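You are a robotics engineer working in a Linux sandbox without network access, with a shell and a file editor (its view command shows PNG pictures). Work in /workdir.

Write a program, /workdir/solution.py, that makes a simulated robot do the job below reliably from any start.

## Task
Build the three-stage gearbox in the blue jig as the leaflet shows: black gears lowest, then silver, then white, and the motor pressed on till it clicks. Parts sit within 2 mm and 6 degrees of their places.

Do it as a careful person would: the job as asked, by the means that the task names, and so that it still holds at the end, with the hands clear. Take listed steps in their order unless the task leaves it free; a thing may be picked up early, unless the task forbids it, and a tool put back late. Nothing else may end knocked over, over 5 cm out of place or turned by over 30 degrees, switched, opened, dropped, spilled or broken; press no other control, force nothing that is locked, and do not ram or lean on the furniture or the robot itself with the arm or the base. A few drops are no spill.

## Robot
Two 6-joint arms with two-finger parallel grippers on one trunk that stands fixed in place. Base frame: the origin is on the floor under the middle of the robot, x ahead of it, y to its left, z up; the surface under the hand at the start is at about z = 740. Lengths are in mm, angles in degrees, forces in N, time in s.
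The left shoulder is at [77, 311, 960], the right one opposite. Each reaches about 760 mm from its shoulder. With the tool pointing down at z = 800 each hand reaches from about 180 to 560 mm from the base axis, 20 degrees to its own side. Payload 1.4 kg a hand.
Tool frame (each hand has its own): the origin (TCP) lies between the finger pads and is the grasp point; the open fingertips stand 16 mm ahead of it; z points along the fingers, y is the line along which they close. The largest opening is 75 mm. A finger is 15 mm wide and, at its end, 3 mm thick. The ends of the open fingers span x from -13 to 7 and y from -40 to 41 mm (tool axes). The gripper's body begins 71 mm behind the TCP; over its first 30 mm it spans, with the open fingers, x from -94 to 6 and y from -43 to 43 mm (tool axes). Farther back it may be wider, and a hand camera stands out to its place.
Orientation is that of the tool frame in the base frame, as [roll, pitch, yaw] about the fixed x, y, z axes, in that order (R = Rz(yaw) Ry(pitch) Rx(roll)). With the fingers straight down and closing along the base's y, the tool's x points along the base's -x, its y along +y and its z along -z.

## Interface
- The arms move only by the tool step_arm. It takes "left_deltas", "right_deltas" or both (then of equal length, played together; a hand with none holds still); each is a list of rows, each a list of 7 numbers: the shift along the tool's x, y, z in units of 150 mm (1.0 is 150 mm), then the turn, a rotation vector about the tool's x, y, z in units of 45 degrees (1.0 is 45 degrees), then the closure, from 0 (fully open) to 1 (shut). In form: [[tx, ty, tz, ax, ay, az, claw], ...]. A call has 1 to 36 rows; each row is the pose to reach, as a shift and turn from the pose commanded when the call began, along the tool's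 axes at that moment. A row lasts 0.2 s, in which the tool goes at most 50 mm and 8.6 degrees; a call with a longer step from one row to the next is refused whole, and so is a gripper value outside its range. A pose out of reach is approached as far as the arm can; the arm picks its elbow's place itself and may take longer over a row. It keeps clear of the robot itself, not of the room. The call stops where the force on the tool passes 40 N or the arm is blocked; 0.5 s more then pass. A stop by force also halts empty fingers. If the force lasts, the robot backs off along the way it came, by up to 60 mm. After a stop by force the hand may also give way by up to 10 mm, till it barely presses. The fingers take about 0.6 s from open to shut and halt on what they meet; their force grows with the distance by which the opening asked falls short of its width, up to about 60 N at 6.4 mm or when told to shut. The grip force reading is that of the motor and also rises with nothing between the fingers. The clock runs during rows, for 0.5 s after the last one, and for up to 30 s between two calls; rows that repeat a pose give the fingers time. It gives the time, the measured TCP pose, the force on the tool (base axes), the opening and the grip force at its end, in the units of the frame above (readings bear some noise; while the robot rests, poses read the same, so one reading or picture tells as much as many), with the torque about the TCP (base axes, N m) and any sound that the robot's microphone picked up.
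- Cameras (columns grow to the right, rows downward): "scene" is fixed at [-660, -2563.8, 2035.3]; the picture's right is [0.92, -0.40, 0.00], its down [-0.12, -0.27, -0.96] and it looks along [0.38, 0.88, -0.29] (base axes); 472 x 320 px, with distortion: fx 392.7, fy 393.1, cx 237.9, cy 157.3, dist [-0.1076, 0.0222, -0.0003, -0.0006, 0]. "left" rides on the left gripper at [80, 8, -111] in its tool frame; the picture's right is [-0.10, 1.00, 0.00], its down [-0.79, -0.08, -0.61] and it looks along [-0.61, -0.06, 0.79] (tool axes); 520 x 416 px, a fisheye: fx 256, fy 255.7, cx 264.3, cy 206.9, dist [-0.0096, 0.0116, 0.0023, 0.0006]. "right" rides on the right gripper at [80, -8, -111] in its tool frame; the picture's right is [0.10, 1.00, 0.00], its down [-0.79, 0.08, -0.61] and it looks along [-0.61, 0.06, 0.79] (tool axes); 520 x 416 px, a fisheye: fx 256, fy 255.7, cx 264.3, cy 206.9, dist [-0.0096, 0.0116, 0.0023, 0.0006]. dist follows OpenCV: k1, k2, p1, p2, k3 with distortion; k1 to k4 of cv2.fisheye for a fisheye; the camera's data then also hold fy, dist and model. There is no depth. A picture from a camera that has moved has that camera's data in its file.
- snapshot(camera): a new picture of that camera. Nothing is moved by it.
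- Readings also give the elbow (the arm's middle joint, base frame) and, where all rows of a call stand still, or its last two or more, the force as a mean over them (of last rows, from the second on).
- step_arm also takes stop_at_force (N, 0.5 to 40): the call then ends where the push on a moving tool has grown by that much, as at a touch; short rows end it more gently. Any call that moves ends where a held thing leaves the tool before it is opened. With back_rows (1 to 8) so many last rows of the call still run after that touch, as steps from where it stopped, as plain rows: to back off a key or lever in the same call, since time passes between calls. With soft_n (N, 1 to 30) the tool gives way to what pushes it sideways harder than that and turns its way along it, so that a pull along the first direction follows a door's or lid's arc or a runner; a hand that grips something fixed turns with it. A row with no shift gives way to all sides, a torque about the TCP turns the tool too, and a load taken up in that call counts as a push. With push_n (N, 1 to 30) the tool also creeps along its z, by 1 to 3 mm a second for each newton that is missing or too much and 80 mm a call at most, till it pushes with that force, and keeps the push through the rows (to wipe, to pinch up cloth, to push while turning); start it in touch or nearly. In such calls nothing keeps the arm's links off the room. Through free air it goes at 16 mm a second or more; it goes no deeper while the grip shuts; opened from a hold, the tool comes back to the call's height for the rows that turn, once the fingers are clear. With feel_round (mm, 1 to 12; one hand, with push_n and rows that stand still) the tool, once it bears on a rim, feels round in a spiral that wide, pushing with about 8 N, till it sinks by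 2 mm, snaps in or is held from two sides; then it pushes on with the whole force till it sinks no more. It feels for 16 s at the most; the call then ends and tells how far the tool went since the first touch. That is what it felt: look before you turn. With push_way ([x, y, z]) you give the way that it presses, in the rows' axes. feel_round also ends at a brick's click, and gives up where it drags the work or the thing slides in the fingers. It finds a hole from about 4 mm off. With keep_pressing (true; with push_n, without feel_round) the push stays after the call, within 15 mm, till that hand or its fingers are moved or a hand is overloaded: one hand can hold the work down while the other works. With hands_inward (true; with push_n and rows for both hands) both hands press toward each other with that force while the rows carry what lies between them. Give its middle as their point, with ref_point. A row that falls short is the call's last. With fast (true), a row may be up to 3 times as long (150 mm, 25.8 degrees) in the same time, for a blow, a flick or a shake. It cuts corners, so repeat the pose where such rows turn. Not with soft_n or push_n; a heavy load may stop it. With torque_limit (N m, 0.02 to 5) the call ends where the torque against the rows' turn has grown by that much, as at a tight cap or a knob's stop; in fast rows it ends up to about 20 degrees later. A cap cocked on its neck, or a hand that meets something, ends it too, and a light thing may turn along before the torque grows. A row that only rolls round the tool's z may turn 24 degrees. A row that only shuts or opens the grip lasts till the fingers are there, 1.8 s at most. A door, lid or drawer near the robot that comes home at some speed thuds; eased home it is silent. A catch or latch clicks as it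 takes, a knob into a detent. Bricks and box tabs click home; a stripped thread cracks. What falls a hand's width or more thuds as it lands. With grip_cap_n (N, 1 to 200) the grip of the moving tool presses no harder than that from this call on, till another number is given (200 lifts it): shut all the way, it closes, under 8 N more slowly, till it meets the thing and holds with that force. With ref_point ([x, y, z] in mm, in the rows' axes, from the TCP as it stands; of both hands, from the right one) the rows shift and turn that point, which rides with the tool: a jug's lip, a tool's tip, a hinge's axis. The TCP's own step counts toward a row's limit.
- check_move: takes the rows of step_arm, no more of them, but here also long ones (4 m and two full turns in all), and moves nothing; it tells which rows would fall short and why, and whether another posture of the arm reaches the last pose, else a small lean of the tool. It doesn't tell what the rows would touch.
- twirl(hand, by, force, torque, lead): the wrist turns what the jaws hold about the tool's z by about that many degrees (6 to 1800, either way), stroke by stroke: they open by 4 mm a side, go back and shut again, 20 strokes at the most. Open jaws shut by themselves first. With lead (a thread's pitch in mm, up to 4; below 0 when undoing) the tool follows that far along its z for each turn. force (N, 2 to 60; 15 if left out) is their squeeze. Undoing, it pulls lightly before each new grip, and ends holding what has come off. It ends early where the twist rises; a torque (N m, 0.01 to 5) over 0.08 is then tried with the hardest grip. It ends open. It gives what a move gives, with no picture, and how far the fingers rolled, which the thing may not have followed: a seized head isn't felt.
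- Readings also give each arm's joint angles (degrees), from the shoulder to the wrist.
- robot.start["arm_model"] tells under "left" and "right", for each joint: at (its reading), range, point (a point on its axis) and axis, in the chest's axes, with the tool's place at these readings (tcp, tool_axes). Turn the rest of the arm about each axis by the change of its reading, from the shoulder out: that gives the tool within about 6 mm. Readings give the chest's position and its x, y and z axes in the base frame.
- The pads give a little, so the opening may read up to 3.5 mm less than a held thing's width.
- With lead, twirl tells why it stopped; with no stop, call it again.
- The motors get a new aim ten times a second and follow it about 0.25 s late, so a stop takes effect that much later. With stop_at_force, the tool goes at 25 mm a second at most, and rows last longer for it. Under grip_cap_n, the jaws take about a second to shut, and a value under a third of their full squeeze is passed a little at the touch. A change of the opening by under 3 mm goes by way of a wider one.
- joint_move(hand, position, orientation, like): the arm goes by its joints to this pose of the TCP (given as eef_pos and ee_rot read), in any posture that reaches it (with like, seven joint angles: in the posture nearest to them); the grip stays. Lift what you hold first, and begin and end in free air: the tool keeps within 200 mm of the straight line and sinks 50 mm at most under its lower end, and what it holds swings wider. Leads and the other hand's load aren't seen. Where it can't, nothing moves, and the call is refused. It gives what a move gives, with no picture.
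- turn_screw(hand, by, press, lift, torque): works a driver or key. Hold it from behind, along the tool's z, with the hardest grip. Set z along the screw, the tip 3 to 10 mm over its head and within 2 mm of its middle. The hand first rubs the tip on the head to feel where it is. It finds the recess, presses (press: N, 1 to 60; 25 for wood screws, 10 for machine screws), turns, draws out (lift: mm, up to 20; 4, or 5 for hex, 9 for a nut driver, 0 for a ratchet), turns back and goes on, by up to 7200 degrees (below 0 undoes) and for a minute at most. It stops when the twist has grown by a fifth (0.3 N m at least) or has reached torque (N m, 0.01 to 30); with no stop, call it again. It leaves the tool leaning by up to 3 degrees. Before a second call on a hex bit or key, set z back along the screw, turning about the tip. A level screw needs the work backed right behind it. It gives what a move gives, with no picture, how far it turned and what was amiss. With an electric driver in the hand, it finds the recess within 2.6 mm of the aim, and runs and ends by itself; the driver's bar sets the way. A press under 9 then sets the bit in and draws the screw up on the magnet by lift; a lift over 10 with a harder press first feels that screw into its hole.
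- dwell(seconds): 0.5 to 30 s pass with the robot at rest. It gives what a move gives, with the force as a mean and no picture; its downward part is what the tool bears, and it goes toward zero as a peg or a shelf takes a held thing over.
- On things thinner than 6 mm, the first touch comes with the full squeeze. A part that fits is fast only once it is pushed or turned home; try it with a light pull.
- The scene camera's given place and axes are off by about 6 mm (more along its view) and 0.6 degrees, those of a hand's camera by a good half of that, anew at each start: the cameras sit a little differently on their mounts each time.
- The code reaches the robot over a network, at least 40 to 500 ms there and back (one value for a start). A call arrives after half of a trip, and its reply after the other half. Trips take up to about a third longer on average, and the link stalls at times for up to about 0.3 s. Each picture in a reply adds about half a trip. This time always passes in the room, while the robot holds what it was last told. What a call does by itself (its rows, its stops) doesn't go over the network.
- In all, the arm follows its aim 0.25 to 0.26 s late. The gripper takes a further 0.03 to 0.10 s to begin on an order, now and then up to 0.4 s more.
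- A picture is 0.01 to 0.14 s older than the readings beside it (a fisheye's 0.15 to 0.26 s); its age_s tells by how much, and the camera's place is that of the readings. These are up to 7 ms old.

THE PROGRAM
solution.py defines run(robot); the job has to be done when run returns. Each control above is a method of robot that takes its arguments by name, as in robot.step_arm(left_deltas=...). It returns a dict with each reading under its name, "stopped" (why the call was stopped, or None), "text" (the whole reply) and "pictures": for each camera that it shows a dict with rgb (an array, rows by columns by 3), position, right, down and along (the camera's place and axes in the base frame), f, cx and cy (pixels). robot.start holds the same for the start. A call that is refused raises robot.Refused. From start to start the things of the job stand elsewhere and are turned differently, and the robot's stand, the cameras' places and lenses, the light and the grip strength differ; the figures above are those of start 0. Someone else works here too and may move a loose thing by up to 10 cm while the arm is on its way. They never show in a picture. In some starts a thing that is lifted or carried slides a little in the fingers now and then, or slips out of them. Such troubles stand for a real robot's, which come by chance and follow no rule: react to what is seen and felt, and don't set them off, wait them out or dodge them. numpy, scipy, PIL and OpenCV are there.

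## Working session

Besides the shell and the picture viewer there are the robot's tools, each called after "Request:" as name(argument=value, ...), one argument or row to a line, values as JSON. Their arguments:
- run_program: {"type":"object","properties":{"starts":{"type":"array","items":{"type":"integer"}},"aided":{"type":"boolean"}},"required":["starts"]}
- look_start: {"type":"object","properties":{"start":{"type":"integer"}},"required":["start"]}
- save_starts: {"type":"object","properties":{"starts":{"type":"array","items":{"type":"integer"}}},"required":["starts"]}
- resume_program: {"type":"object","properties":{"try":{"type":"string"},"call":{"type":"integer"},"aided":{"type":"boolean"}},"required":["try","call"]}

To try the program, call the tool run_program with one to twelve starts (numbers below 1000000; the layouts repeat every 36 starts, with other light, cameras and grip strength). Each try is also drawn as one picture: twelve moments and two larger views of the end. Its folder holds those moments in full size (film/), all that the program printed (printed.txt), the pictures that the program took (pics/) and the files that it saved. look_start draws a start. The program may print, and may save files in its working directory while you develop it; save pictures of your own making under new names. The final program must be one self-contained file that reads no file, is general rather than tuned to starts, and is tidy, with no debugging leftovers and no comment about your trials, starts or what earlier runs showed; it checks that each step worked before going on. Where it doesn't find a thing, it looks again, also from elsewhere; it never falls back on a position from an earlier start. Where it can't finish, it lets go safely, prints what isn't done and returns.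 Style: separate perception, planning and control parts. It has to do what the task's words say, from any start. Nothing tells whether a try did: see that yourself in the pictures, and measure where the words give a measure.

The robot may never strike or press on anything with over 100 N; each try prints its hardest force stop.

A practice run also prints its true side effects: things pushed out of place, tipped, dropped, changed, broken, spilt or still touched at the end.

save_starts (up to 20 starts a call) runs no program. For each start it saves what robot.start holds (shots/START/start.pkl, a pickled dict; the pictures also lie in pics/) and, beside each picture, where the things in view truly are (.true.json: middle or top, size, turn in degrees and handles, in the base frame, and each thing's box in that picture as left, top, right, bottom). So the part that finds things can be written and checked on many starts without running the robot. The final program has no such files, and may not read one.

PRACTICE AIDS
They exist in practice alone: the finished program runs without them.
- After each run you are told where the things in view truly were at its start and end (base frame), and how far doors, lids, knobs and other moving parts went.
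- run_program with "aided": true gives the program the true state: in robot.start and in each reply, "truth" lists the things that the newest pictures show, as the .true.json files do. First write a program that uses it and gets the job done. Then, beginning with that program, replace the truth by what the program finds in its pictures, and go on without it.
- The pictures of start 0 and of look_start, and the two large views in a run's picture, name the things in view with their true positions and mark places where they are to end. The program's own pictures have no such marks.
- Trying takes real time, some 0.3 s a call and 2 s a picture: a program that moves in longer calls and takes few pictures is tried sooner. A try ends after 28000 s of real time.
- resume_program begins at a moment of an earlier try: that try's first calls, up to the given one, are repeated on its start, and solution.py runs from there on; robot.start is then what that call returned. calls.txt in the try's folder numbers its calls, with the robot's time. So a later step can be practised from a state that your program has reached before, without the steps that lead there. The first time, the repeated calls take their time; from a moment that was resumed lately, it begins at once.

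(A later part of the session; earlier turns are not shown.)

```bash
cd /workdir; cat src/30_space.py src/31_planner.py
```

```text
# ================================================================ planning

@functools.lru_cache(None)
def hand_balls(opening):
    """The hand as balls in the tool frame: rows of x, y, z and radius."""
    balls = []
    for z in (15.5, 12.5, 9, 5, 0, -6, -13, -21, -30, -40):
        far, thick = max(-3 - 1.2 * (Gripper.TIP - z), -66), 3 + 0.42 * (Gripper.TIP - z)
        radius = min(0.5 + 0.15 * (Gripper.TIP - z), thick / 2)
        for x in np.linspace(far + radius, 7 - radius, int((7 - far) / (2.5 + 1.3 * radius)) + 2):
            for y in {radius, thick - radius}:
                balls += [(x, side * (opening / 2 + y), z, radius) for side in (-1, 1)]
    half = max(45, opening / 2 + 42)
    balls += [(x, y, z, 14) for x in (-85, -60, -35, -8) for y in np.linspace(14 - half, half - 14, 6) for z in (-54, -80)]
    balls += [(-44, 0, z, 42) for z in (-110, -140, -170)]
    return np.array(balls + [(82, y, -115, 16) for y in (-8, 8)] + [(x, 0, -125, 14) for x in (15, 40, 60)])


def arm_balls(chain, q):
    """The links from the shoulder to the wrist as balls in the base frame, for many postures."""
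    frames = chain.frames(q)
    joints = [f[..., :3, 3] for f in frames[1:5]]
    centres = [a + (b - a) * t for a, b in zip(joints, joints[1:]) for t in (0, .25, .5, .75)] + [joints[-1]]
    centres = np.stack(centres, -2)
    return np.concatenate([centres, np.full(centres.shape[:-1] + (1,), 48.0)], -1)


def placed(balls, poses):
    """Balls moved by each of many poses."""
    centres = balls[:, :3] @ poses[:, :3, :3].transpose(0, 2, 1) + poses[:, None, :3, 3]
    return np.concatenate([centres, np.broadcast_to(balls[:, 3:], centres.shape[:2] + (1,))], -1)


def clearance(balls, things, limit=30.0):
    """The least distance of each set of balls from the table and the things, up to a limit."""
    flat = balls.reshape(-1, 4)
    gap = np.minimum(flat[:, 2] - flat[:, 3] - TABLE, limit)
    low, high = flat[:, :3].min(0) - flat[:, 3].max() - limit, flat[:, :3].max(0) + flat[:, 3].max() + limit
    for thing in things:
        shape, pose = thing.kind.shape, thing.pose
        rims = apply(pose, shape.rims)
        if (rims.max(0) > low).all() and (rims.min(0) < high).all():
            outside = np.maximum(rims.min(0) - flat[:, :3], flat[:, :3] - rims.max(0))
            near = np.maximum(np.maximum(outside[:, 0], outside[:, 1]), outside[:, 2]) - flat[:, 3] < gap
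            gap[near] = np.minimum(gap[near], shape.distance(apply(inverse(pose), flat[near, :3])) - flat[near, 3])
    return gap.reshape(balls.shape[:-1]).min(-1)


def hand_pose(chain, azimuth, radius, z, pitch, roll=0.0):
    """A tool pose in the arm's own polar terms; pitch leans the fingers outward."""
    return shift(*chain.base[:2]) @ turn('z', azimuth) @ shift(radius, 0, z) @ turn('y', 180 - pitch) @ turn('z', -roll)


def grasp_pose(angle, pitch, lowest):
    """The tool's pose in a part's frame: closing level across its axis, the fingertips reaching
    down to lowest."""
    pitch = np.asarray(pitch, float)
    beside = 4.5 * np.clip(1 - pitch / 50, -1, 1)
    raised = 10 * np.sin(np.maximum(-pitch, 0) * RAD)
    return turn('z', angle) @ shift(-beside, 0, lowest + raised) @ turn('y', 180 - pitch) @ shift(*-Gripper.CORNER)


@dataclass
class Plan:
    """Which arm takes a part, and the tool's pose in the part's frame. With a relay the part is
    to be set down at that pose for a better grip; with a stroke it is only raked along by that shift."""
    cost: float
    arm: object
    grasp: np.ndarray
    relay: np.ndarray = None
    stroke: np.ndarray = None


class Planner:
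    """Rates hand poses by reach, posture and clearance, and chooses grasps and routes by that."""
    ANGLES, PITCHES = np.arange(0, 360, 10), np.array([-24, -17, -10, 0, 8, 15, 22, 29, 36, 42, 47, 51, 62, 75, 90])
    PICK_GAP, RELEASE_GAP = 14, 8
    LAST_RESORT, OUT_OF_QUESTION = 100, 150

    def __init__(self, bench, arms):
        self.bench, self.arms = bench, arms
        self.grasps = {kind: grasp_pose(*np.meshgrid(self.ANGLES, self.PITCHES), kind.grip_height) for kind in PARTS}
        self.fouling = {kind: self.fouls(kind) for kind in PARTS}

    def fouls(self, kind):
        """The cost of each grasp for coming near the part itself elsewhere than at the pads."""
        grasps = shift(z=TABLE + 100) @ self.grasps[kind]
        balls = placed(hand_balls(kind.width + 8), grasps.reshape(-1, 4, 4))
        gap = clearance(balls, [Thing(kind, shift(z=TABLE + 100))], 4).reshape(grasps.shape[:2])
        return np.where(gap > 1.5, (4 - gap) ** 2 / 2, np.inf)

    def obstacles(self, but=None):
        return [thing for thing in self.bench.things if thing is not but and not thing.holder] + [Thing(STAND, np.eye(4))]

    def posture_costs(self, tools, precise, only=None):
        """The cost of tool poses for each arm. Fitting a part wants a bent elbow and a steep view."""
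        costs = []
        for arm in [only] if only else self.arms:
            foot = inverse(arm.sensor.foot())
            q, above = arm.chain.solve(foot @ tools), arm.chain.solve(foot @ shift(z=45) @ tools)
            margin = np.minimum(arm.chain.margin(q), arm.chain.margin(above))
            lean = 180 - tilt_of(tools)
            cost = (q[..., 4] / 30) ** 2 + (q[..., 5] / 65) ** 2 + (np.maximum(22 - margin, 0) / 5) ** 2
            cost += (np.maximum(lean - 38, 0) / 8) ** 2 + (np.maximum(30 - q[..., 2], 0) / 8) ** 2
            cost += (np.arcsin(tools[..., 2, 1].clip(-1, 1)) / RAD / 12) ** 2
            if precise:
                cost += ((lean - 10) / 11) ** 2 + (np.maximum(48 - q[..., 2], 0) / 8) ** 2
            costs.append(np.where(margin > 4, cost, np.inf))
        return np.array(costs)

    def costs(self, tools, part, opening, precise=False, only=None):
        """The cost of tool poses for each arm, with the fingers that far open."""
        costs = self.posture_costs(tools, precise, only)
        worth = costs.min(0) < min(costs.min() + 90, self.OUT_OF_QUESTION)
        crowding = np.full(worth.shape, np.inf)
        if worth.any():
            balls = placed(hand_balls(min(opening, Gripper.WIDEST)), tools[worth])
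            gap = clearance(balls, self.obstacles(part), 2)
            wanted = np.clip(1.5 + 0.3 * (Gripper.TIP - hand_balls(0)[:, 2]), 0, 8)
            padded = placed(hand_balls(min(opening, Gripper.WIDEST)), shift(z=4) @ tools[worth])
            padded[..., 3] += wanted + 3
            crowding[worth] = (clearance(padded, self.obstacles(part), 0) / 2.5) ** 2 + 6 * np.maximum(1 - gap, 0) ** 2
        return costs + crowding

    @staticmethod
    def best_turn(kind, costs):
        """For each grasp angle, the least cost over the turns that leave the part looking the same."""
        return np.min([np.roll(costs, -k, -1) for k in range(0, 36, int(kind.period) // 10 or 1)], 0)

    def plan(self, part, goal, relays=0):
        """The best way to take a part to a goal pose; each relay so far makes another dearer."""
        kind, grasps = part.kind, self.grasps[part.kind]
        pick = self.costs(part.pose @ grasps, part, kind.width + self.PICK_GAP) + self.fouling[kind]
        pick += np.array([length(part.pose[:3, 3] - arm.tool()[:3, 3]) > 120 for arm in self.arms])[:, None, None]
        fit = self.best_turn(kind, self.costs(shift(z=3) @ goal @ grasps, part, kind.width + self.RELEASE_GAP, True) + self.fouling[kind])
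        plans = [self.cheapest(kind, pick + fit)]
        detour = (12 if kind in (SPINDLE, MOTOR) else 6) * (1 + 2 * relays)
        if plans[0].cost > pick.min() + fit.min() + detour:
            plans += self.relays(part, pick, fit, detour)
        if tilt_of(part.pose) > 10 and not min(plan.cost for plan in plans) < pick.min() + 40:
            plans += self.hauls(part, pick, fit, 4 * detour)
        if not min(plan.cost for plan in plans) < self.LAST_RESORT:
            plans += [self.rake(part, arm) for arm in self.arms]
        best = min(plans, key=lambda plan: plan.cost)
        if not best.cost < self.OUT_OF_QUESTION:
            raise Setback(f'no grasp reaches the {kind.name}')
        return best

    def cheapest(self, kind, costs, relay=None):
        arm, pitch, angle = np.unravel_index(costs.argmin(), costs.shape)
        return Plan(costs.min(), self.arms[arm], self.grasps[kind][pitch, angle], relay)

    def free_spots(self, part):
        """Places on the bare mat with room for a part."""
        spots = np.dstack(np.mgrid[260:680:40, -400:401:40]).reshape(-1, 2)
        balls = np.c_[spots, np.full(len(spots), TABLE + 10), np.zeros(len(spots))]
        room = np.min([other.kind.shape.distance(apply(inverse(other.pose), balls[:, :3] - (0, 0, 8)))
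                       for other in self.obstacles(part)], 0)
        return spots[np.minimum(room, self.bench.table.margin(spots) - 30) > part.kind.shape.radius + 22]

    def relays(self, part, pick, fit, detour):
        """Plans that set the part down where another grasp, or the other arm, can take over."""
        kind, grasps = part.kind, self.grasps[part.kind]
        rolled = (np.arange(36)[:, None] + np.arange(36)) % 36

        def plan_for(spot, there):
            there = there[..., rolled].transpose(2, 0, 1, 3)
            totals = (there + pick).min((1, 2, 3)) + (there + fit).min((1, 2, 3))
            yaw = totals.argmin()
            plan = self.cheapest(kind, there[yaw] + pick, spot @ turn('z', self.ANGLES[yaw]))
            plan.cost = totals[yaw] + detour
            return plan

        spots = [shift(*spot, TABLE) for spot in self.free_spots(part)]
        spots.sort(key=lambda spot: plan_for(spot, self.posture_costs(spot @ grasps, False)).cost)
        return [plan_for(spot, self.costs(spot @ grasps, part, kind.width + self.PICK_GAP)) for spot in spots[:6]]

    def hauls(self, part, pick, fit, detour):
        """Plans that take a toppled part, as it lies, to where it can be taken up better."""
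        kind, grasps = part.kind, self.grasps[part.kind]
        lying = shift(*-part.middle()[:2], -self.bench.floor(part.middle()) + TABLE) @ part.pose

        def plan_for(pose, there):
            plan = self.cheapest(kind, there + pick, pose)
            plan.cost += (there + fit).min() + detour
            return plan

        spots = sorted(self.free_spots(part), key=lambda spot: min(length(spot - arm.chain.base[:2]) for arm in self.arms))
        poses = [shift(*spot) @ turn('z', yaw) @ lying for spot in spots[:60:6] for yaw in self.ANGLES[::3]]
        poses.sort(key=lambda pose: plan_for(pose, self.posture_costs(pose @ grasps, False) + self.fouling[kind]).cost)
        return [plan_for(pose, self.costs(pose @ grasps, part, kind.width + self.PICK_GAP)) for pose in poses[:8]]

    def rake(self, part, arm):
        """The plan that hooks shut fingers over a part's top edge, to draw it nearer or onto its foot."""
        outward = part.middle() - arm.chain.base
        way = turn('z', heading(-part.pose[:3, 2] if tilt_of(part.pose) > 10 else -outward))[:3, 0]
        rims = apply(part.pose, part.kind.shape.rims)
        hook = rims[np.argmax(rims[:, 2] - 0.3 * rims @ way)] - 2 * way
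        pitches, rolls = np.meshgrid(range(0, 76, 3), range(-90, 91, 15))
        tools = shift(*hook) @ turn('z', heading(outward)) @ turn('y', 180 - pitches) @ turn('z', rolls) @ shift(*-Gripper.CORNER)
        costs = self.costs(tools, part, 0, only=arm)[0] + self.posture_costs(shift(*45 * way) @ tools, False, arm)[0] / 4
        best = np.unravel_index(costs.argmin(), costs.shape)
        return Plan(self.LAST_RESORT + costs[best] / 4, arm, inverse(part.pose) @ tools[best], stroke=45 * way)

    def best_pose(self, arm, part, poses, precise):
        """Of some poses for a held part, the one that suits its arm best."""
        costs = self.costs(poses @ inverse(part.place), part, part.kind.width + self.RELEASE_GAP, precise, arm)
        if not costs.min() < self.OUT_OF_QUESTION:
            raise Setback(f'the {part.kind.name} lies badly in the hand')
        return poses[costs.argmin()]

    def spare_pose(self, arm, part):
        """A place on the mat where a held part can be set down."""
        poses = shift(*self.free_spots(part).T, TABLE + 3)[:, None] @ turn('z', self.ANGLES[::2])
        poses = poses.reshape(-1, 4, 4)
        poses = poses[self.posture_costs(poses @ inverse(part.place), False, arm)[0].argsort()[:200]]
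        return shift(z=-3) @ self.best_pose(arm, part, poses, False)

    def view(self, arm, point, distance, roll=0, pitch=10, off_axis=10):
        """A posture whose camera sees a point from a distance, at an angle off the tool's axis."""
        for lean in range(pitch, pitch + 45, 5):
            tool = turn('z', heading(point - arm.chain.base)) @ turn('y', 180 - lean) @ turn('z', -roll)
            seen = arm.sensor.mount[:3, 3] + distance * turn('y', -off_axis)[:3, 2]
            tool = shift(*point) @ tool @ shift(*-seen)
            q = arm.chain.solve(tool)
            if arm.chain.margin(q) > 8 and tool[2, 3] > TABLE + 110 and self.gaps(arm, [q, q])[0].min() > 25:
                return q
        return None

    def gaps(self, arm, postures):
        """The clearance of an arm and its load along a joint path, and the tool's travel along it."""
        true = [arm.sensor.true_angles(q) for q in postures]
        path = np.vstack([np.linspace(a, b, int(3 * arm.rows_needed(a, b)) + 2) for a, b in zip(true, true[1:])])
        tools = arm.sensor.foot() @ arm.chain.tool(path)
        balls = [hand_balls(round(max(arm.opening, arm.asked_opening)))]
        for part in self.bench.things:
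            if part.holder is arm.sensor:
                balls.append(np.pad(apply(part.place, part.kind.shape.rims[::2]), ((0, 0), (0, 1))))
        obstacles = self.obstacles()
        gaps = np.minimum(clearance(placed(np.vstack(balls), tools), obstacles), clearance(arm_balls(arm.chain, path), obstacles))
        return gaps, np.r_[0, np.cumsum(length(np.diff(tools[:, :3, 3], axis=0)))]

    @staticmethod
    def lifted(arm, q, height, back):
        """A posture with the tool at a height and drawn back toward the shoulder; None if there is none."""
        tool = arm.chain.tool(q)
        outward = (tool[:3, 3] - arm.chain.base) * (1, 1, 0)
        for further in range(0, 120, 10):
            q = arm.chain.solve(shift(*(-(back + further) * outward / length(outward))[:2], height - tool[2, 3]) @ tool)
            if arm.chain.margin(q) > 6:
                return q
        return None

    def route(self, arm, goal):
        """Joint waypoints to a posture that keep clear of everything; the ends may lie close to things."""
        top = arm.chain.tool(np.array([arm.q, goal]))[:, 2, 3].max()
        routes = [[goal]] + [[self.lifted(arm, q, top + lift, back) for q in (arm.q, goal)] + [goal]
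                             for lift, back in ((0, 0), (30, 0), (60, 0), (100, 0), (60, 60), (140, 30), (120, 110), (200, 60))]
        options = []
        for waypoints in routes:
            waypoints = [q for q in waypoints if q is not None]
            gaps, travel = self.gaps(arm, [arm.q] + waypoints)
            wanted = np.minimum(np.minimum(gaps[0] + 0.2 * travel, gaps[-1] + 0.2 * (travel[-1] - travel)) - 2, 26)
            options.append((np.max(wanted - gaps), waypoints))
            if options[-1][0] <= 0:
                break
        lack, waypoints = min(options, key=lambda option: option[0])
        if lack > 18:
            raise Setback('there is no clear way for the arm')
        return waypoints
```

```bash
cd /workdir; cat src/40_arm.py; cat dev/tr.py dev/rec.py dev/lib.py dev/build.py
```

```text
# ================================================================ control

class Drive:
    """What an arm's motors have been told, and how far they rest behind it.

    A joint stops short by its friction, against the way it last went, and sags under the load
    in the hand. Both are learnt from the moves, and so is the command itself, which the robot
    changes when a move is stopped or falls short.
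    """
    STIFFNESS = np.array([80, 76, 76, 11, 10, 10])
    SAG = np.array([0, -.13, -.12, 0, 0, 0])
    SCATTER = np.array([.15, .35, .5, .3, .2, .15])

    def __init__(self, chain, q):
        self.chain, self.command = chain, q.copy()
        self.friction, self.mass = np.array([.38, 1.38, .88, .68, .6, .68]), 0.0
        self.belief = Belief()
        self.belief.reset(self, np.diag([.1] * 6 + [0] * 7) ** 2)

    def correct(self, change):
        self.friction = self.friction + change[:6]
        self.command = self.command - change[6:12]
        self.mass += change[12]

    def sag(self, q):
        """The lag of each joint under one kilogram in the hand."""
        lever = self.chain.jacobian(q, self.chain.tool(q)[:3, 3])[2] / RAD / 1000
        return 9.81 * lever / self.STIFFNESS / RAD

    def aim(self, q, direction=0):
        """The command under which joints that go in a direction come to rest at q."""
        return q + self.friction * direction + self.SAG + self.mass * self.sag(q)

    def learn(self, q, direction, lead):
        """Learns from where joints came to rest, under a command that led the present one."""
        went = direction != 0
        rows = np.c_[np.diag(direction), np.eye(6), self.sag(q)]
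        residual = np.clip(self.command + lead - self.aim(q, direction), -2.5, 2.5)
        self.belief.update(rows[went], residual[went], np.diag(self.SCATTER[went] ** 2))

    def load(self, mass):
        self.mass = mass
        self.belief.fade(self, slice(12, 13), np.zeros(1), (0.15 * mass) ** 2)

    def lose_track(self, q):
        self.command = self.aim(q)
        self.belief.fade(self, slice(6, 12), np.zeros(6), self.friction ** 2)


class Arm:
    """Moves one arm by joint paths, and leaves its motors slack within their friction."""
    ROW_SHIFT, ROW_TURN, MOST_ROWS = 46.0, 8.0, 36
    PULSE_START, PULSE_GAIN = np.array([.72, 1.6, 1.1, .8, .78, .75]), 0.7
    PULSE_SCATTER = np.array([.12, .3, .35, .09, .07, .1])

    def __init__(self, robot, name, belief):
        self.robot, self.name = robot, name
        self.side = 1 if name == 'left' else -1
        model = robot.start['arm_model'][name]
        self.chain = Chain(model, np.round(robot.start['chest position']))
        self.q, self.play = self.chain.angles(model['at']), np.zeros(6)
        mount = inverse(self.stated_tool(robot.start)) @ Picture.stated_pose(robot.start['pictures'][name])
        self.sensor = Sensor(self.chain, self.q, mount, belief)
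        self.drive = Drive(self.chain, self.q)
        self.pulse_start = np.tile(self.PULSE_START, (2, 1))
        self.dip_lack, self.asked_opening, self.clicked = 0.2, Gripper.WIDEST, False
        self.read(robot.start)

    def stated_tool(self, reply):
        roll, pitch, yaw = reply[self.name + '_ee_rot']
        return shift(*reply[self.name + '_eef_pos']) @ turn('z', yaw) @ turn('y', pitch) @ turn('x', roll)

    def read(self, reply, direction=np.zeros(6)):
        """Takes the angles from a reply, sharpened by the finer reading of the tool's pose."""
        self.reply = reply
        self.opening, self.squeeze = reply[self.name + '_gripper_width'], reply[self.name + '_finger_force']
        q, tool = self.chain.angles(reply[self.name + '_joint angles']), self.stated_tool(reply)
        weights = np.array([.4] * 3 + [.7] * 3)
        jacobian = self.chain.jacobian(q, tool[:3, 3]) * weights[:, None]
        error = difference(tool, self.chain.tool(q)) * weights
        q = q + np.linalg.solve(jacobian.T @ jacobian + np.eye(6), jacobian.T @ error)
        crossed = (q - self.q) * (abs(q - self.q) > 0.12) / Sensor.HALF_PLAY
        self.play = np.where(direction, direction, np.clip(self.play + crossed, -1, 1))
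        self.q = q
        self.sensor.moved_to(q, self.play)

    def call(self, control, **arguments):
        """Calls one of the robot's controls, and listens for a latch."""
        try:
            reply = getattr(self.robot, control)(**arguments)
        except self.robot.Refused as refusal:
            raise Setback(f'the robot refused: {refusal}') from refusal
        self.clicked |= any(sound in str(reply.get('heard')) for sound in ('snap', 'click'))
        return reply

    def tool(self):
        """Where the tool truly is."""
        return self.sensor.present_tool()

    def picture(self):
        """A picture taken once the joints have stopped creeping."""
        for _ in range(3):
            before = self.tool()
            self.read(self.call('dwell', seconds=0.5))
            if length((self.tool() - before)[:3, 3]) < 0.8:
                break
        return Picture(self.call('snapshot', camera=self.name)['pictures'][self.name], self.sensor, self.opening)

    def rows_needed(self, start, end):
        poses = self.chain.tool(np.linspace(start, end, 5))
        steps = np.array([difference(b, a) for a, b in zip(poses, poses[1:])])
        return 4 * max(length(steps[:, :3]).max() / self.ROW_SHIFT, length(steps[:, 3:]).max() / self.ROW_TURN)

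    def send(self, commands, direction=np.zeros(6)):
        """Plays joint commands, one a row, with more rows between those that lie far apart."""
        rows = [self.drive.command]
        for command in commands:
            count = max(1, int(np.ceil(self.rows_needed(rows[-1], command))))
            rows += list(np.linspace(rows[-1], command, count + 1)[1:])
        closure = float(np.clip(1 - self.asked_opening / Gripper.WIDEST, 0, 1))
        for first in range(1, len(rows), self.MOST_ROWS):
            part = np.array(rows[first:first + self.MOST_ROWS])
            poses = inverse(self.chain.tool(self.drive.command)) @ self.chain.tool(part)
            deltas = [[*map(float, difference(p, np.eye(4)) / np.repeat([150, 45], 3)), closure] for p in poses]
            reply = self.call('step_arm', **{self.name + '_deltas': deltas})
            self.drive.command = part[-1]
            self.read(reply, direction)
            if reply['stopped'] or 'out of reach' in reply['text']:
                self.drive.lose_track(self.q)
                raise Setback(reply['stopped'] or 'a move fell short')

    def follow(self, path, rest=1, free=True):
        """Goes through joint angles, one set a row. Moves in free air teach the drive."""
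        commands, previous = [], self.q
        direction, travel = np.zeros(6), np.zeros(6)
        for q in path:
            travel = np.where((q - previous) * travel < 0, 0, travel) + q - previous
            direction = np.where(abs(travel) > 0.1, np.sign(travel), direction)
            if not commands:
                commands.append(self.drive.aim(self.q, direction))
            commands.append(self.drive.aim(q, direction))
            previous = q
        if abs(path[-1] - self.q).max() > 10:
            self.pulse_start[:] = self.PULSE_START
        lead = direction * self.drive.friction
        direction = direction * (abs(travel) > 0.8)
        self.send(commands + commands[-1:] * rest + [commands[-1] - lead], direction)
        if free and direction.any():
            self.drive.learn(self.q, direction, lead)

    def move(self, *waypoints, speed=0.9, **options):
        """Goes through joint waypoints, gently at the start and at the end."""
        points = np.array([self.q, *waypoints])
        marks = np.cumsum([0] + [self.rows_needed(a, b) + 1e-6 for a, b in zip(points, points[1:])])
        ramp = 3
        count = max(2, int(np.ceil(marks[-1] / speed + ramp - 1)))
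        pace = np.minimum(np.minimum(np.arange(count) + 1, count - np.arange(count) - .5), ramp)
        progress = np.cumsum(pace) / pace.sum() * marks[-1]
        self.follow(np.array([np.interp(progress, marks, joint) for joint in points.T]).T, **options)

    def aim(self, tool):
        """The motor angles for a true pose of the tool, approached from here."""
        travel = self.sensor.solve(tool, self.play) - self.q
        return self.sensor.solve(tool, np.where(abs(travel) > 0.15, np.sign(travel), self.play))

    def glide(self, goal, speed=0.5, **options):
        """Takes the tool to a pose along a straight line."""
        tool = self.tool()
        twist = difference(goal, tool)
        count = int(length(twist[:3]) / 15) + 1
        self.move(*[self.aim(nudged(tool, twist * (k + 1) / count)) for k in range(count)], speed=speed, **options)

    def error(self, goal, point):
        """The twist about a point that would take the tool to a pose."""
        tool = self.tool()
        return carried(point - tool[:3, 3]) @ difference(goal, tool)

    def best_step(self, error, jacobian):
        """The step of those joints whose gain is worth their scatter."""
        scatter = (self.PULSE_SCATTER * length(jacobian.T)) ** 2
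        options = [(error @ error, np.zeros(6))]
        for moving in map(np.array, list(itertools.product((False, True), repeat=6))[1:]):
            step = np.zeros(6)
            step[moving] = np.linalg.lstsq(jacobian[:, moving], error, rcond=None)[0]
            options.append((length(error - jacobian @ step) ** 2 + scatter @ (moving * (1 + step ** 2)), step))
        return min(options, key=lambda option: option[0])[1]

    def settle(self, goal, point, weights, tolerance, tries=7):
        """Brings the tool close to a pose by short pulses, which break a joint loose for a small
        step. The weights turn a twist about the point into a distance; returns what is left."""
        for _ in range(tries):
            error = weights @ self.error(goal, point)
            step = self.best_step(error, weights @ self.chain.jacobian(self.q, point))
            if length(error) < tolerance or not step.any():
                break
            way = np.sign(step)
            wanted = self.q + step + abs(way) * (way - self.play) * Sensor.HALF_PLAY
            if abs(step).max() > 1.2:
                self.move(wanted, speed=0.1)
                continue
            entry = (way > 0).astype(int), np.arange(6)
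            pulse = self.drive.aim(self.q) + way * self.pulse_start[entry] + step / self.PULSE_GAIN
            self.send([pulse, pulse, self.drive.aim(wanted)])
            self.pulse_start[entry] += way * np.clip(wanted - self.q, -0.35, 0.35)
        return length(weights @ self.error(goal, point))

    def poise(self, goal, point, height, weights, tolerance, tries):
        """Brings a point in the hand onto the arc along which the shoulder alone would lower the
        tool to a pose, about that height above it. Returns how far off the arc it stays."""
        arc = self.chain.jacobian(self.q, point)[:, 1]
        arc = arc / arc[2]
        start = nudged(goal, carried(goal[:3, 3] - point) @ arc * height)
        if length(self.error(start, point)[:3]) > 5:
            point = apply(start @ inverse(self.tool()), point)
            self.glide(start, 0.15)
        across = np.eye(6) - np.outer(arc * (1, 1, 0, 1, 1, 1), np.eye(6)[2])
        return self.settle(start, point, np.diag(weights) @ across, tolerance, tries)

    def dip(self, point, depth, free=False):
        """Lowers a point in the hand by the shoulder alone. Friction holds the other joints, so
        the path is known far better than that of a move of all of them."""
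        wanted = self.q + np.eye(6)[1] * depth / -self.chain.jacobian(self.q, point)[2, 1]
        step = wanted - self.q + np.eye(6)[1] * self.dip_lack
        self.follow([self.q + step * share for share in (.3, .6, .85, 1)], free=False)
        if free:
            self.dip_lack += np.clip(0.3 * (wanted - self.q)[1], -0.15, 0.15)

    def press(self, point, force):
        """Presses a point in the hand straight down with a force, and lets off again."""
        torque = -force * self.chain.jacobian(self.q, point)[2] / RAD / 1000
        start = self.drive.aim(self.q, np.eye(6)[1])
        lead = torque / Drive.STIFFNESS / RAD
        self.send([start + lead * share for share in (.3, .6, .85, 1, 1, 1)])
        self.send([self.drive.aim(self.q)])

    def rise(self, height, speed=0.25):
        self.glide(shift(z=height) @ self.tool(), speed)

    def fingertips(self):
        return Gripper.lowest(self.tool())

    def grip(self, opening):
        self.asked_opening = float(np.clip(opening, 0, Gripper.WIDEST))
        self.send([self.drive.command] * 2)
import sys, time
RESUME = None
CAP = 2300
T = dict(robot=None, out=open('trace.txt', 'w'), n=0)
KN = {'gear cover': COVER, 'ball bearing': BEARING, 'output spindle': SPINDLE, 'planet carrier': CARRIER, 'geared motor': MOTOR, 'gear tray': TRAY, 'leaflet': LEAFLET, **{k.name + ' gear': k for k in RINGS}, **{c + ' planet gear': PLANET for c in PLANET_SHADES}}
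def say(*a): print('%4d' % (T['robot'].base + len(T['robot'].log)), *a, file=T['out'], flush=True)
def hook(cls, name):
    def deco(g):
        f = getattr(cls, name); setattr(cls, name, lambda *a, **k: g(f, *a, **k))
    return deco
def truth_of(t):
    rep = next((l[2] for l in T['robot'].log[::-1] if l[0] == 'snapshot'), {})
    c = [u for u in rep.get('truth') or [] if KN.get(u['name']) is t.kind]
    if not c: return ''
    u = min(c, key=lambda u: length(t.middle() - u['centre']))
    return 'TRUE %s %s z%.0f yaw %.0f tilt %.0f' % (u['name'][:2], u['centre'][:2], u['foot_top_z'][0], u['yaw'], u['tilt'])
def pose_of(p): return '%s yaw %.1f tilt %.1f' % (p[:3, 3].round(1), heading(p[:3, 0]), tilt_of(p))
@hook(Arm, 'call')
def _(f, a, c, **k):
    r = f(a, c, **k)
    if r.get('heard'): say('  HEARD', r['heard'])
    if r.get('clock', 0) > CAP: raise TimeoutError('clock cap')
    return r
@hook(Arm, 'picture')
def _(f, a):
    p = f(a); r = T['robot']; p.note = dict(tag=sys._getframe(2).f_code.co_name, arm=a.name, call=len(r.log) - 1, play=a.play.copy(), opening=a.opening, values=a.sensor.values.copy(), things=[], fits=[], known=[(t.kind.name, t.pose.copy(), bool(t.holder), t.fitted) for t in T['bench'].things])
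    if p.note['tag'] == 'look_at_stack' or sys._getframe(3).f_code.co_name == 'check_seat': p.note['tag'] = sys._getframe(3).f_code.co_name
    r.notes.append(p.note); return p
@hook(Bench, 'observe')
def _(f, b, p, t):
    T['fit'] = None; ok = f(b, p, t); fit = T['fit']
    p.note['things'].append((t.kind.name, t.pose.copy())); p.note['values'] = p.sensor.values.copy(); p.note['fits'].append((fit.support, fit.surprise))
    if p.note['tag'] != 'pictures' or not ok: say('     see', p.note['tag'], t.kind.name, '%.2f/%.0f' % (fit.support, fit.surprise), '' if ok else 'BAD', *([pose_of(t.pose), truth_of(t)] if t.holder or not t.fitted and t.kind in PARTS or t.kind.period == 120 else []))
    return ok
@hook(Bench, 'fit')
def _(f, b, p, t, *a): T['fit'] = f(b, p, t, *a); return T['fit']
@hook(Bench, 'misplacement')
def _(f, b, p, t):
    fit, s = f(b, p, t); say('   SEAT', t.kind.name, '%.2f/%.0f' % (fit.support, s), difference(fit.pose, t.pose), pose_of(t.pose), truth_of(t)); p.note['things'].append((t.kind.name, fit.pose.copy())); p.note['fits'].append((fit.support, s))
    return fit, s
@hook(Bench, 'touch_floor')
def _(f, b, t, s): say('    floor %.1f' % (Gripper.lowest(s.present_tool())[2] - t.pose[2, 3])); f(b, t, s)
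@hook(Bench, 'take')
def _(f, b, t, s): say('    take %s tips %.1f' % (t.kind.name, Gripper.lowest(s.present_tool())[2] - t.pose[2, 3])); f(b, t, s)
@hook(Arm, 'settle')
def _(f, a, goal, point, *r, **k):
    n = len(T['robot'].log); e0 = a.error(goal, point); e = f(a, goal, point, *r, **k); say('     settle %.2f in %d' % (e, len(T['robot'].log) - n), e0, a.error(goal, point)); return e
def state():
    s = T['fitter']; return (s.arm.error(s.tool_over(T['seat'], 0), s.tip()) if s.holding and T.get('seat') else s.arm.tool()[:3, 3])
@hook(Arm, 'dip')
def _(f, a, point, depth, **k): z = a.tool()[2, 3]; f(a, point, depth, **k); say('    dip %.1f -> %.1f' % (depth, z - a.tool()[2, 3]), '' if k else state(), 'lack %.2f' % a.dip_lack)
@hook(Arm, 'press')
def _(f, a, point, force, **k):
    try: f(a, point, force, **k)
    finally: say('    press', force, state(), a.clicked)
@hook(Arm, 'grip')
def _(f, a, opening): s = state(); f(a, opening); say('    grip %.1f -> %.1f %.0fN' % (opening, a.opening, a.squeeze), s)
@hook(Arm, 'send')
def _(f, a, *r, **k):
    try: f(a, *r, **k)
    except Setback: say('  STOP', a.q, a.reply['text'].split('chest axes')[1][60:400], '|', a.reply['text'].split('clock')[0][:300]); raise
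@hook(Planner, 'plan')
def _(f, s, part, goal, *r):
    p = f(s, part, goal, *r); say('  plan', part.kind.name, '%.2f' % part.shade, pose_of(part.pose), p.arm.name, 'pitch %.0f cost %.1f' % (180 - tilt_of(part.pose @ p.grasp), p.cost), '' if p.relay is None else 'RELAY ' + pose_of(p.relay), '' if p.stroke is None else 'RAKE'); return p
@hook(Fitter, 'inspect')
def _(f, s):
    part = s.part; r = f(s)
    if not r: say('  GONE', part.kind.name, part.middle(), truth_of(part))
    return r
@hook(Fitter, 'hover')
def _(f, s, seat, entry, *r): T['seat'] = seat; say('   hover', entry, *r, 'q', s.arm.q.round()); f(s, seat, entry, *r)
@hook(Fitter, 'recover')
def _(f, s, **k): say(' RECOVER', k, s.holding); f(s, **k)
_print = print
def print(*a, **k):
    if 'file' not in k and T['robot']: say(' PRINT', *a)
    _print(*a, **k)
@hook(Scout, 'look_everywhere')
def _(f, s, *r): say(' SURVEY'); f(s, *r)
@hook(Fitter, 'fit')
def _(f, s, seat):
    n = s.seats.index(seat); T['fitter'], T['seat'] = s, None
    r = T['robot']; r.checkpoint(n, s); say('== STEP', n, seat.name, 'clock %.0f cpu %.0f' % (s.scout.arms[0].reply['clock'], time.process_time()), [k.name for k in PARTS if s.bench.lacks(k)])
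    return f(s, seat)
@hook(Bench, '__init__')
def _(f, b): f(b); T['bench'] = b
@hook(Scout, 'explore')
def _(f, s):
    j = f(s); say('jig', pose_of(j.pose)); return j
_plain = run
def run(robot):
    T['robot'] = robot
    if not RESUME: return _plain(robot)
    s = robot.restore(*RESUME); T['bench'] = s.bench; s.build(); s.withdraw()
import pickle, time, traceback, io, os
np.set_printoptions(precision=2, suppress=True, linewidth=200)
_run = run
class Recorder:
    def __init__(s, robot):
        s._r = robot; s.start = robot.start; s.Refused = robot.Refused; s.log = []; s.notes = []; s.base = 0; s.checks = {}
    def __getattr__(s, name):
        f = getattr(s._r, name)
        def call(**kw):
            t = time.time()
            try: out = f(**kw)
            except s.Refused as e:
                s.log.append((name, kw, str(e), 0)); raise
            o = dict(out)
            if o.get('pictures'): o['pictures'] = {k: {**p, 'rgb': cv2.imencode('.png', p['rgb'])[1]} for k, p in o['pictures'].items()}
            s.log.append((name, kw, o, time.time() - t)); return out
        return call
    def checkpoint(s, tag, state):
        class P(pickle.Pickler):
            def persistent_id(p, o):
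                if o is s: return 'robot'
                if isinstance(o, Kind): return 'kind ' + o.name
                if isinstance(o, type) and globals().get(o.__name__) is o: return 'class ' + o.__name__
        b = io.BytesIO(); P(b, 2).dump(state); s.checks[tag] = (s.base + len(s.log), b.getvalue())
    def restore(s, run, tag):
        n, data = pickle.load(open(f'/workdir/runs/{run}/checks.pkl', 'rb'))[tag]; s.base = n
        class U(pickle.Unpickler):
            def persistent_load(u, i):
                if i == 'robot': return s
                if i[:5] == 'class': return globals()[i[6:]]
                return next(k for k in [JIG, KIT_PLATE, TRAY, LEAFLET, STAND, *PARTS] if k.name == i[5:])
        return U(io.BytesIO(data)).load()
def run(robot):
    r = Recorder(robot); t = time.time()
    try: _run(r)
    except Exception: print(traceback.format_exc()[-900:])
    pickle.dump((r.start, r.log, r.notes), open('rec.pkl', 'wb')); pickle.dump(r.checks, open('checks.pkl', 'wb'))
    print('calls', len(r.log), 'pics', sum(l[0] == 'snapshot' for l in r.log), 'real %.0f cpu %.0f' % (time.time() - t, time.process_time()))
import os; os.environ['OMP_NUM_THREADS']=os.environ['OPENBLAS_NUM_THREADS']='1'
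import sys,glob,pickle,time,json; sys.path.insert(0,'/workdir/dev')
for _f in sorted(glob.glob('/workdir/src/*.py')): exec(compile(open(_f).read(),_f,'exec'))
from plot import grid,plot
np.set_printoptions(precision=2,suppress=True,linewidth=200)
def mkpic(data,sen,play,opening):
    p=Picture(data,sen,opening); p.q=data['q']; p.play=play; p.place(); return p
def load(run,start=None):
    st,log,notes=pickle.load(open(f'/workdir/runs/{run}/rec.pkl','rb'))
    st0=load_start(start) if start else st; arms={n:Arm(FakeStart(st0),n,Belief()) for n in('right','left')}; last=dict(left=st,right=st)
    for l in log:
        if isinstance(l[2],dict):
            for n in arms:
                if n+'_eef_pos' in l[2]: last[n]=l[2]
            for n,p in (l[2].get('pictures') or {}).items():
                p['rgb']=cv2.imdecode(p['rgb'],1)
                if n in arms: arms[n].read(last[n]); p['q']=arms[n].q
    return st,log,notes
def bgr(p,gamma=.75): return np.ascontiguousarray((255*(np.asarray(p)[...,::-1]/255.)**gamma).astype(np.uint8))
class FakeStart:
    def __init__(s,st): s.start=st
def setup(run):
    st,log,notes=load(run); B=Belief(); arms={n:Arm(FakeStart(st),n,B) for n in('right','left')}
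    pics=[]
    for n in notes:
        rep=log[n[2]][2]; p=mkpic(rep['pictures'][n[1]],arms[n[1]].sensor,n[3],n[4]); p.tag=n[0]; p.name=n[1]; p.truth=rep.get('truth'); pics.append(p)
    return B,arms,pics
def draw(p,things,sc=3,half=75,gamma=.75,text='',others=None,c=None):
    uv=np.vstack([visible_edges(p,t,[o for o in (others or things) if o is not t])[0] for t in things])
    if c is None: c=p.project(apply(things[0].pose,things[0].kind.shape.middle))
    c=np.clip(np.array(c).astype(int),half,[520-half,416-half]); x0,y0=c-half
    im=cv2.resize(bgr(p.rgb[y0:y0+2*half,x0:x0+2*half],gamma),None,fx=sc,fy=sc,interpolation=cv2.INTER_CUBIC)
    for u in ((uv-[x0,y0]+.5)*sc-.5): cv2.circle(im,(int(round(u[0])),int(round(u[1]))),1 if sc>2.5 else 0,(0,0,255),-1)
    im=np.ascontiguousarray(im[::-1,::-1]); cv2.putText(im,text,(3,16),0,.5,(0,255,255),1); return im
RUNS=['011_start0','011_start1','011_start5']+[f'012_start{s}' for s in(2,3,4,7,10,14,16,17,18,20,22)]
def ready(run):
    B,arms,pics=setup(run); vals,J=pickle.load(open('/workdir/dev/calibs.pkl','rb'))[run]
    for n,a in arms.items(): a.sensor.values[:]=vals[n]
    for p in pics: p.place()
    return B,arms,pics,J
def truths(pics):
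    th={}
    for p in pics:
        for t in p.truth or []: th[(t['name'],tuple(t['centre']))]=t
    return list(th.values())
def orthoT(pics,T,x0,x1,y0,y1,res,pw=8):
    X,Y=np.meshgrid(np.arange(x0,x1,res),np.arange(y1,y0,-res)); P=apply(T,np.dstack([X,Y,0*X]).reshape(-1,3)); acc=np.zeros((len(P),3)); W=np.zeros(len(P))
    for p in pics:
        d=length(P-p.eye); w=p.shows(P,4)*((p.eye[2]-P[:,2])/d**2*300)**pw
        im=cv2.remap(p.rgb,p.project(P).reshape(*X.shape,2).astype(np.float32),None,cv2.INTER_CUBIC).reshape(-1,3); acc+=im*w[:,None]; W+=w
    return np.clip(acc/(W[:,None]+1e-30),0,255).reshape(*X.shape,3)
KN={'gear cover':COVER,'ball bearing':BEARING,'output spindle':SPINDLE,'planet carrier':CARRIER,'geared motor':MOTOR,'gear tray':TRAY,'leaflet':LEAFLET,**{k.name+" gear":k for k in RINGS},**{c+" planet gear":PLANET for c in PLANET_SHADES}}
def truth_thing(t):
    k=KN[t['name']]; return Thing(k,shift(*t['centre'][:2],t['foot_top_z'][0])@turn('z',t['yaw']+(90 if k in(SPINDLE,CARRIER,LEAFLET) else 0)))
def rows_for(B,p,t): return B.rows((t,np.eye(6)),(p.sensor,-p.sensor.camera_jacobian(p,t.pose[:3,3])))
KINDS={**{k.name:k for k in [JIG,KIT_PLATE,TRAY,LEAFLET,*PARTS]},**{c+' planet':PLANET for c in PLANET_SHADES}}
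def shots(run,start=None):
    st,log,notes=load(run,start); st0=load_start(start) if start else st; B=Belief(); arms={n:Arm(FakeStart(st0),n,B) for n in('right','left')}; out=[]
    import copy
    for n in notes:
        if not isinstance(n,dict): continue
        sen=copy.copy(arms[n['arm']].sensor); sen.values=n['values']; rep=log[n['call']][2]
        p=mkpic(rep['pictures'][n['arm']],sen,n['play'],n['opening']); p.tag=n['tag']; p.name=n['arm']; p.truth=rep.get('truth'); p.things=[Thing(KINDS[k],T) for k,T in n['things']]; p.call=n['call']; out.append(p)
    return out
def crop(p,sc=3,half=60,marks=True,gamma=.75):
    c=p.project(p.things[-1].middle()) if p.things else p.project(apply(p.tool,[0,0,14]))
    ts=p.things if marks and p.things else [Thing(PLANET,shift(z=-1000))]
    return draw(p,ts,sc,half,gamma,f'{p.call} {p.tag}',c=c)
def load_start(run):
    st=pickle.load(open(f'/workdir/runs/{run}/rec.pkl','rb'))[0]; return st
"""build.py [extra dev files]: src/*.py (+ extras, + recorder) -> solution.py ; 'final' = no extras"""
import sys,glob
def source(): return ''.join(open(f).read() for f in sorted(glob.glob('/workdir/src/*.py')))
if __name__=='__main__':
    s=source()
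    if sys.argv[1:]!=['final']:
        for f in sys.argv[1:]+['rec']: s+='\n\n'+open(f'/workdir/dev/{f}.py').read()
    open('/workdir/solution.py','w').write(s); compile(s,'solution.py','exec'); print(s.count('\n'),'lines')
```

```bash
cd /workdir; cat dev/v1.py dev/i1.py dev/fin.py dev/ed.py; ls runs | grep 026; grep -h SEAT runs/026_start*/trace.txt | wc -l; grep -h "SEAT" runs/026_start10/trace.txt | cut -c1-110
```

```text
from lib import *
# v1.py run:call[,call] ... -> crops of those pictures
ims=[]; half=int(os.environ.get('H',90)); sc=float(os.environ.get('S',2))
for a in sys.argv[1:]:
    run,calls=a.split(':'); P={p.call+1:p for p in shots(run)}
    for c in calls.split(','):
        p=P[int(c)]; ims.append(crop(p,sc,half,not os.environ.get('NO')))
cv2.imwrite('/workdir/view/a.png',grid(ims,int(os.environ.get('C',4))))
from lib import *
import copy
def scene(run,start=None):
    """yields (bench, picture, note) for each noted picture with the things known at that time"""
    st,log,notes=load(run,start); st0=load_start(start) if start else st
    for n in notes:
        if not isinstance(n,dict) or 'known' not in n: continue
        def make(n=n):
            b=Bench(); a=Arm(FakeStart(st0),n['arm'],b.belief); s=a.sensor; s.values=n['values'].copy(); b.belief.reset(s,np.diag((Sensor.SPREAD*.03)**2))
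            p=mkpic(log[n['call']][2]['pictures'][n['arm']],s,n['play'],n['opening']); s.q,s.play=p.q,p.play; p.truth=log[n['call']][2].get('truth'); p.call=n['call']
            b.table.widen([[200,-700],[900,-700],[900,700],[200,700]])
            for k,T,held,fitted in n['known']:
                t=b.add(Thing(KINDS[k],inverse(s.present_tool())@T if held else T,s if held else None,fitted=fitted),[.3]*6 if fitted or KINDS[k] not in PARTS else Bench.UPRIGHT)
            return b,p
        yield n,make
if __name__=='__main__':
    ims=[]
    for run in sys.argv[1:]:
        for n,make in scene(run):
            if n['tag']!='inspect' or not n['things']: continue
            b,p=make(); kind=KINDS[n['things'][0][0]]; f=Finder(b,[p]); at=n['things'][0][1][:3,3]
            found=sorted(f.find([kind]),key=lambda t:length(t.middle()-at))
            if not found: print(run,p.call,'none'); continue
            t=found[0]; g=f.adopted[t]; s=''
            keep=t.place
            for r,pl in [(r,r.thing.place) for r in g.rivals][:0]:
                t.place=pl; b.belief.reset(t,np.diag((Bench.UPRIGHT if r.upright else Bench.TILTED)**2)); fit=b.fit(p,t); s+=' [%.0f/%.0f %.0f>%.0f d%.2f s%.2f n%d]'%(tilt_of(r.thing.place),heading(r.thing.place[:3,0]),r.gain,heading(fit.pose[:3,0]),r.density,fit.support,fit.count)
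            f.sharpen(t); u=min([u for u in p.truth if KN.get(u['name']) is kind],key=lambda u:length(t.middle()-u['centre']))
            print(run,p.call,kind.name,'true yaw %.0f tilt %.0f'%(u['yaw'],u['tilt']),'-> %.0f %.0f'%(heading(t.pose[:3,0]),tilt_of(t.pose)),s)
            ims.append(draw(p,[t],3 if kind.shape.radius<20 else 1.875,50 if kind.shape.radius<20 else 80,text=f'{run} {p.call}'))
    cv2.imwrite('/workdir/view/a.png',grid(ims,5))
"""fin.py RUN...: last true place of each thing near the jig (from aided truth)"""
import sys,pickle,numpy as np
for run in sys.argv[1:]:
    st,log,notes=pickle.load(open(f'/workdir/runs/{run}/rec.pkl','rb')); jig=None; last={}; n=0
    for i,l in enumerate(log):
        if l[0]!='snapshot' or not isinstance(l[2],dict): continue
        T=l[2].get('truth') or []
        for u in T:
            if u['name']=='gear cover' and abs(u['foot_top_z'][0]-762)<1.5: jig=np.round(np.array(u['centre'][:2])/25)*25
        if jig is None: continue
        for u in T:
            d=np.array(u['centre'][:2])-jig; z=u['foot_top_z'][0]
            if np.hypot(*d)<25 and z<838:
                pl='planet gear' in u['name']; a=np.degrees(np.arctan2(d[1],d[0])); k=int(round(a/120))%3 if pl else (z>812 if 'carrier' in u['name'] else 0)
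                if pl: d=d-16*np.array([np.cos(k*2.0944),np.sin(k*2.0944)])
                last[(u['name'],int(k))]=(z,d,u['yaw'],u['tilt'],i)
    print(run,jig); row=[]
    for (nm,k),(z,d,yaw,tilt,i) in sorted(last.items(),key=lambda e:e[1][0]):
        per=120 if 'carrier' in nm or 'spindle' in nm else 180
        y='' if 'planet gear' in nm or 'bearing' in nm else ' y%+.0f'%((yaw+90+per/2)%per-per/2)
        row.append('%s z%.0f(%+.0f,%+.0f)%s%s'%(''.join(w[:2] for w in nm.split()[:2]),z,*d,y,' t%.0f'%tilt if tilt>1 else ''))
    print('  ','; '.join(row))
def sub(f,a,b,n=1):
    f=f'/workdir/{f}.py' if '/' in f else f'/workdir/src/{f}.py'; s=open(f).read(); assert s.count(a)>=1,(f,a); open(f,'w').write(s.replace(a,b) if n==0 else s.replace(a,b,n))
def between(f,a,b,new):
    f=f'/workdir/{f}.py' if '/' in f else f'/workdir/src/{f}.py'; s=open(f).read(); i=s.index(a); j=s.index(b,i+1) if b else len(s); open(f,'w').write(s[:i]+new+s[j:])
026_start0
026_start10
026_start11
026_start13
026_start14
026_start16
026_start17
026_start18
026_start2
026_start22
026_start5
026_start9
268
 102    SEAT cover 0.64/31 [-0.03  2.73  2.13 -0.49 -1.4   0.06] [425.6  -1.2 762. ] yaw 90.0 tilt 0.0 TRUE ge
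 105    SEAT cover 0.76/41 [ 1.05  0.21 -0.59 -0.55 -4.2  -0.19] [425.6  -1.3 762. ] yaw 90.0 tilt 0.0 TRUE ge
 143    SEAT cover 0.68/84 [ 1.01 -0.31 -0.03 -3.23 -4.28  0.3 ] [425.8  -1.4 762. ] yaw 90.0 tilt 0.0 TRUE ge
 146    SEAT cover 0.73/42 [ 1.41 -0.49 -0.52 -0.85 -4.25 -0.05] [425.9  -1.4 762. ] yaw 90.0 tilt 0.0 TRUE ge
 184    SEAT cover 0.68/31 [ 0.09  0.84 -0.   -0.65 -2.46  0.88] [426.   -1.6 762. ] yaw 90.0 tilt 0.0 TRUE ge
 188    SEAT cover 0.79/45 [ 1.21  0.26 -0.5  -0.29 -4.36  0.06] [426.   -1.6 762. ] yaw 90.0 tilt 0.0 TRUE ge
 226    SEAT cover 0.71/15 [-0.01  0.46 -0.6  -0.09 -1.38 -1.3 ] [426.1  -1.6 762. ] yaw 90.0 tilt 0.0 TRUE ge
 229    SEAT cover 0.78/32 [ 0.4   0.02  0.07 -0.14 -3.46  0.15] [426.1  -1.6 762. ] yaw 89.9 tilt 0.0 TRUE ge
 261    SEAT cover 0.66/38 [ 0.08  0.52  0.12 -1.36 -2.88 -0.31] [426.2  -1.7 762. ] yaw 89.9 tilt 0.0 TRUE ge
 264    SEAT cover 0.76/36 [ 0.7  -0.34 -0.17 -0.83 -3.68 -0.17] [426.2  -1.7 762. ] yaw 89.9 tilt 0.0 TRUE ge
 299    SEAT cover 0.72/18 [-0.26  0.45 -0.34 -0.52 -1.39  1.35] [426.3  -1.8 762. ] yaw 89.9 tilt 0.0 TRUE ge
 302    SEAT cover 0.72/38 [ 0.65 -0.33 -0.03 -0.85 -3.83  0.02] [426.3  -1.9 762. ] yaw 89.9 tilt 0.0 TRUE ge
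 337    SEAT cover 0.65/36 [ 0.18  0.37 -0.01 -1.94 -2.39  0.32] [426.3  -1.9 762. ] yaw 89.9 tilt 0.0 TRUE ge
 340    SEAT cover 0.76/41 [ 1.06 -0.45 -0.33 -1.07 -4.04 -0.05] [426.3  -1.9 762. ] yaw 89.9 tilt 0.0 TRUE ge
 377    SEAT cover 0.74/11 [-0.19  0.46 -0.65 -0.36 -1.    0.8 ] [426.4  -2.1 762. ] yaw 89.9 tilt 0.0 TRUE ge
 417    SEAT bearing 0.68/9 [-1.07 -0.75  0.1   0.84 -0.7  -0.  ] [426.9  -2.  790.5] yaw 89.5 tilt 0.6 TRUE b
 448    SEAT spindle 0.55/8 [0.51 1.23 0.37 1.68 0.38 0.6 ] [426.4  -2.1 752.5] yaw -0.5 tilt 0.9 TRUE ou [426
 480    SEAT planet 0.65/10 [-1.23 -0.83 -0.41  0.56 -1.74 -0.03] [443.4  -2.  803. ] yaw -0.7 tilt 1.2 TRUE b
 518    SEAT planet 0.56/8 [-1.6   0.61  0.69 -0.52 -1.84  0.07] [419.7  11.6 803.6] yaw 120.0 tilt 1.3 TRUE b
 591    SEAT planet 0.58/14 [-1.49 -0.4   0.23  1.21 -4.17 -0.16] [419.5 -16.3 803.3] yaw -120.5 tilt 1.4 TRUE
 594    SEAT planet 0.54/22 [-0.8  -0.3   1.02  6.21 -2.86 -0.21] [419.5 -16.3 803.3] yaw -120.5 tilt 1.4 TRUE
 626    SEAT black ring 0.74/3 [-0.77  0.02  0.23  0.26  0.14  0.3 ] [427.1  -2.1 795.4] yaw 89.7 tilt 1.2 TRU
 661    SEAT carrier 0.79/1 [ 0.35 -0.43  0.04 -0.82  0.35 -0.13] [426.5  -2.2 804.5] yaw 0.0 tilt 0.0 TRUE pl
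 689    SEAT planet 0.64/5 [-1.86 -1.67  3.1  -0.57 -2.   -0.05] [441.6  -3.5 819.2] yaw -0.4 tilt 0.4 TRUE si
 724    SEAT planet 0.70/8 [-0.58  0.    1.06  3.04 -2.3   0.03] [417.4  11.2 818.8] yaw 119.5 tilt 0.5 TRUE s
 756    SEAT planet 0.55/5 [-0.8  -0.61 -4.83 -1.16 -0.75 -0.03] [418.1 -15.6 818.3] yaw -121.7 tilt 0.5 TRUE 
 788    SEAT silver ring 0.75/16 [ 0.04 -0.15 -0.15 -0.49 -1.66 -0.29] [426.3  -2.5 813.6] yaw 89.9 tilt 0.8 T
 791    SEAT silver ring 0.70/12 [-0.05  0.27  0.29 -0.35 -1.65 -0.39] [426.3  -2.5 813.6] yaw 89.9 tilt 0.8 T
 822    SEAT carrier 0.66/16 [ 2.1  -2.65 -1.96 -0.84 -1.99  1.09] [426.7  -2.1 819.5] yaw -0.0 tilt 0.0 TRUE 
 825    SEAT carrier 0.60/46 [ 1.18 -1.12  3.25  1.62 -4.33 -0.66] [426.7  -2.1 819.5] yaw -0.0 tilt 0.0 TRUE 
 829    SEAT carrier 0.79/6 [ 1.07 -0.88  1.25  0.85  0.33  2.49] [426.7  -2.1 819.5] yaw -0.0 tilt 0.0 TRUE p
 854    SEAT planet 0.79/8 [-0.58 -0.08  1.04 -1.6   2.95 -0.  ] [442.2  -3.6 833.7] yaw 3.6 tilt 0.1 TRUE wh 
 891    SEAT planet 0.72/21 [ 0.32  2.    2.44  0.84  3.16 -0.05] [417.6   9.9 832.7] yaw 123.3 tilt 0.1 TRUE 
 894    SEAT planet 0.76/18 [ 0.85  1.06  3.39 -1.23 -0.92 -0.12] [417.6   9.9 832.7] yaw 123.3 tilt 0.1 TRUE 
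 938    SEAT planet 0.67/16 [-3.03 -1.1   1.5  -1.97  2.19 -0.08] [418.9 -16.7 832.8] yaw -120.4 tilt 0.1 TRUE
 941    SEAT planet 0.75/17 [-2.21  0.33 -0.88 -2.31  1.49 -0.07] [419.  -16.7 832.8] yaw -120.4 tilt 0.1 TRUE
 975    SEAT white ring 0.79/12 [-0.8  -1.08  1.29 -1.14  0.24  0.18] [425.7  -3.1 828.3] yaw 89.8 tilt 0.6 TR
 978    SEAT white ring 0.82/9 [-0.49 -0.3   1.29 -1.11  0.49  0.15] [425.7  -3.1 828.3] yaw 89.8 tilt 0.6 TRU
1039    SEAT motor 0.76/20 [-0.45  2.09  2.7  -0.83 -0.29 -0.93] [425.2  -2.8 834.7] yaw 90.4 tilt 1.0 TRUE ge
```

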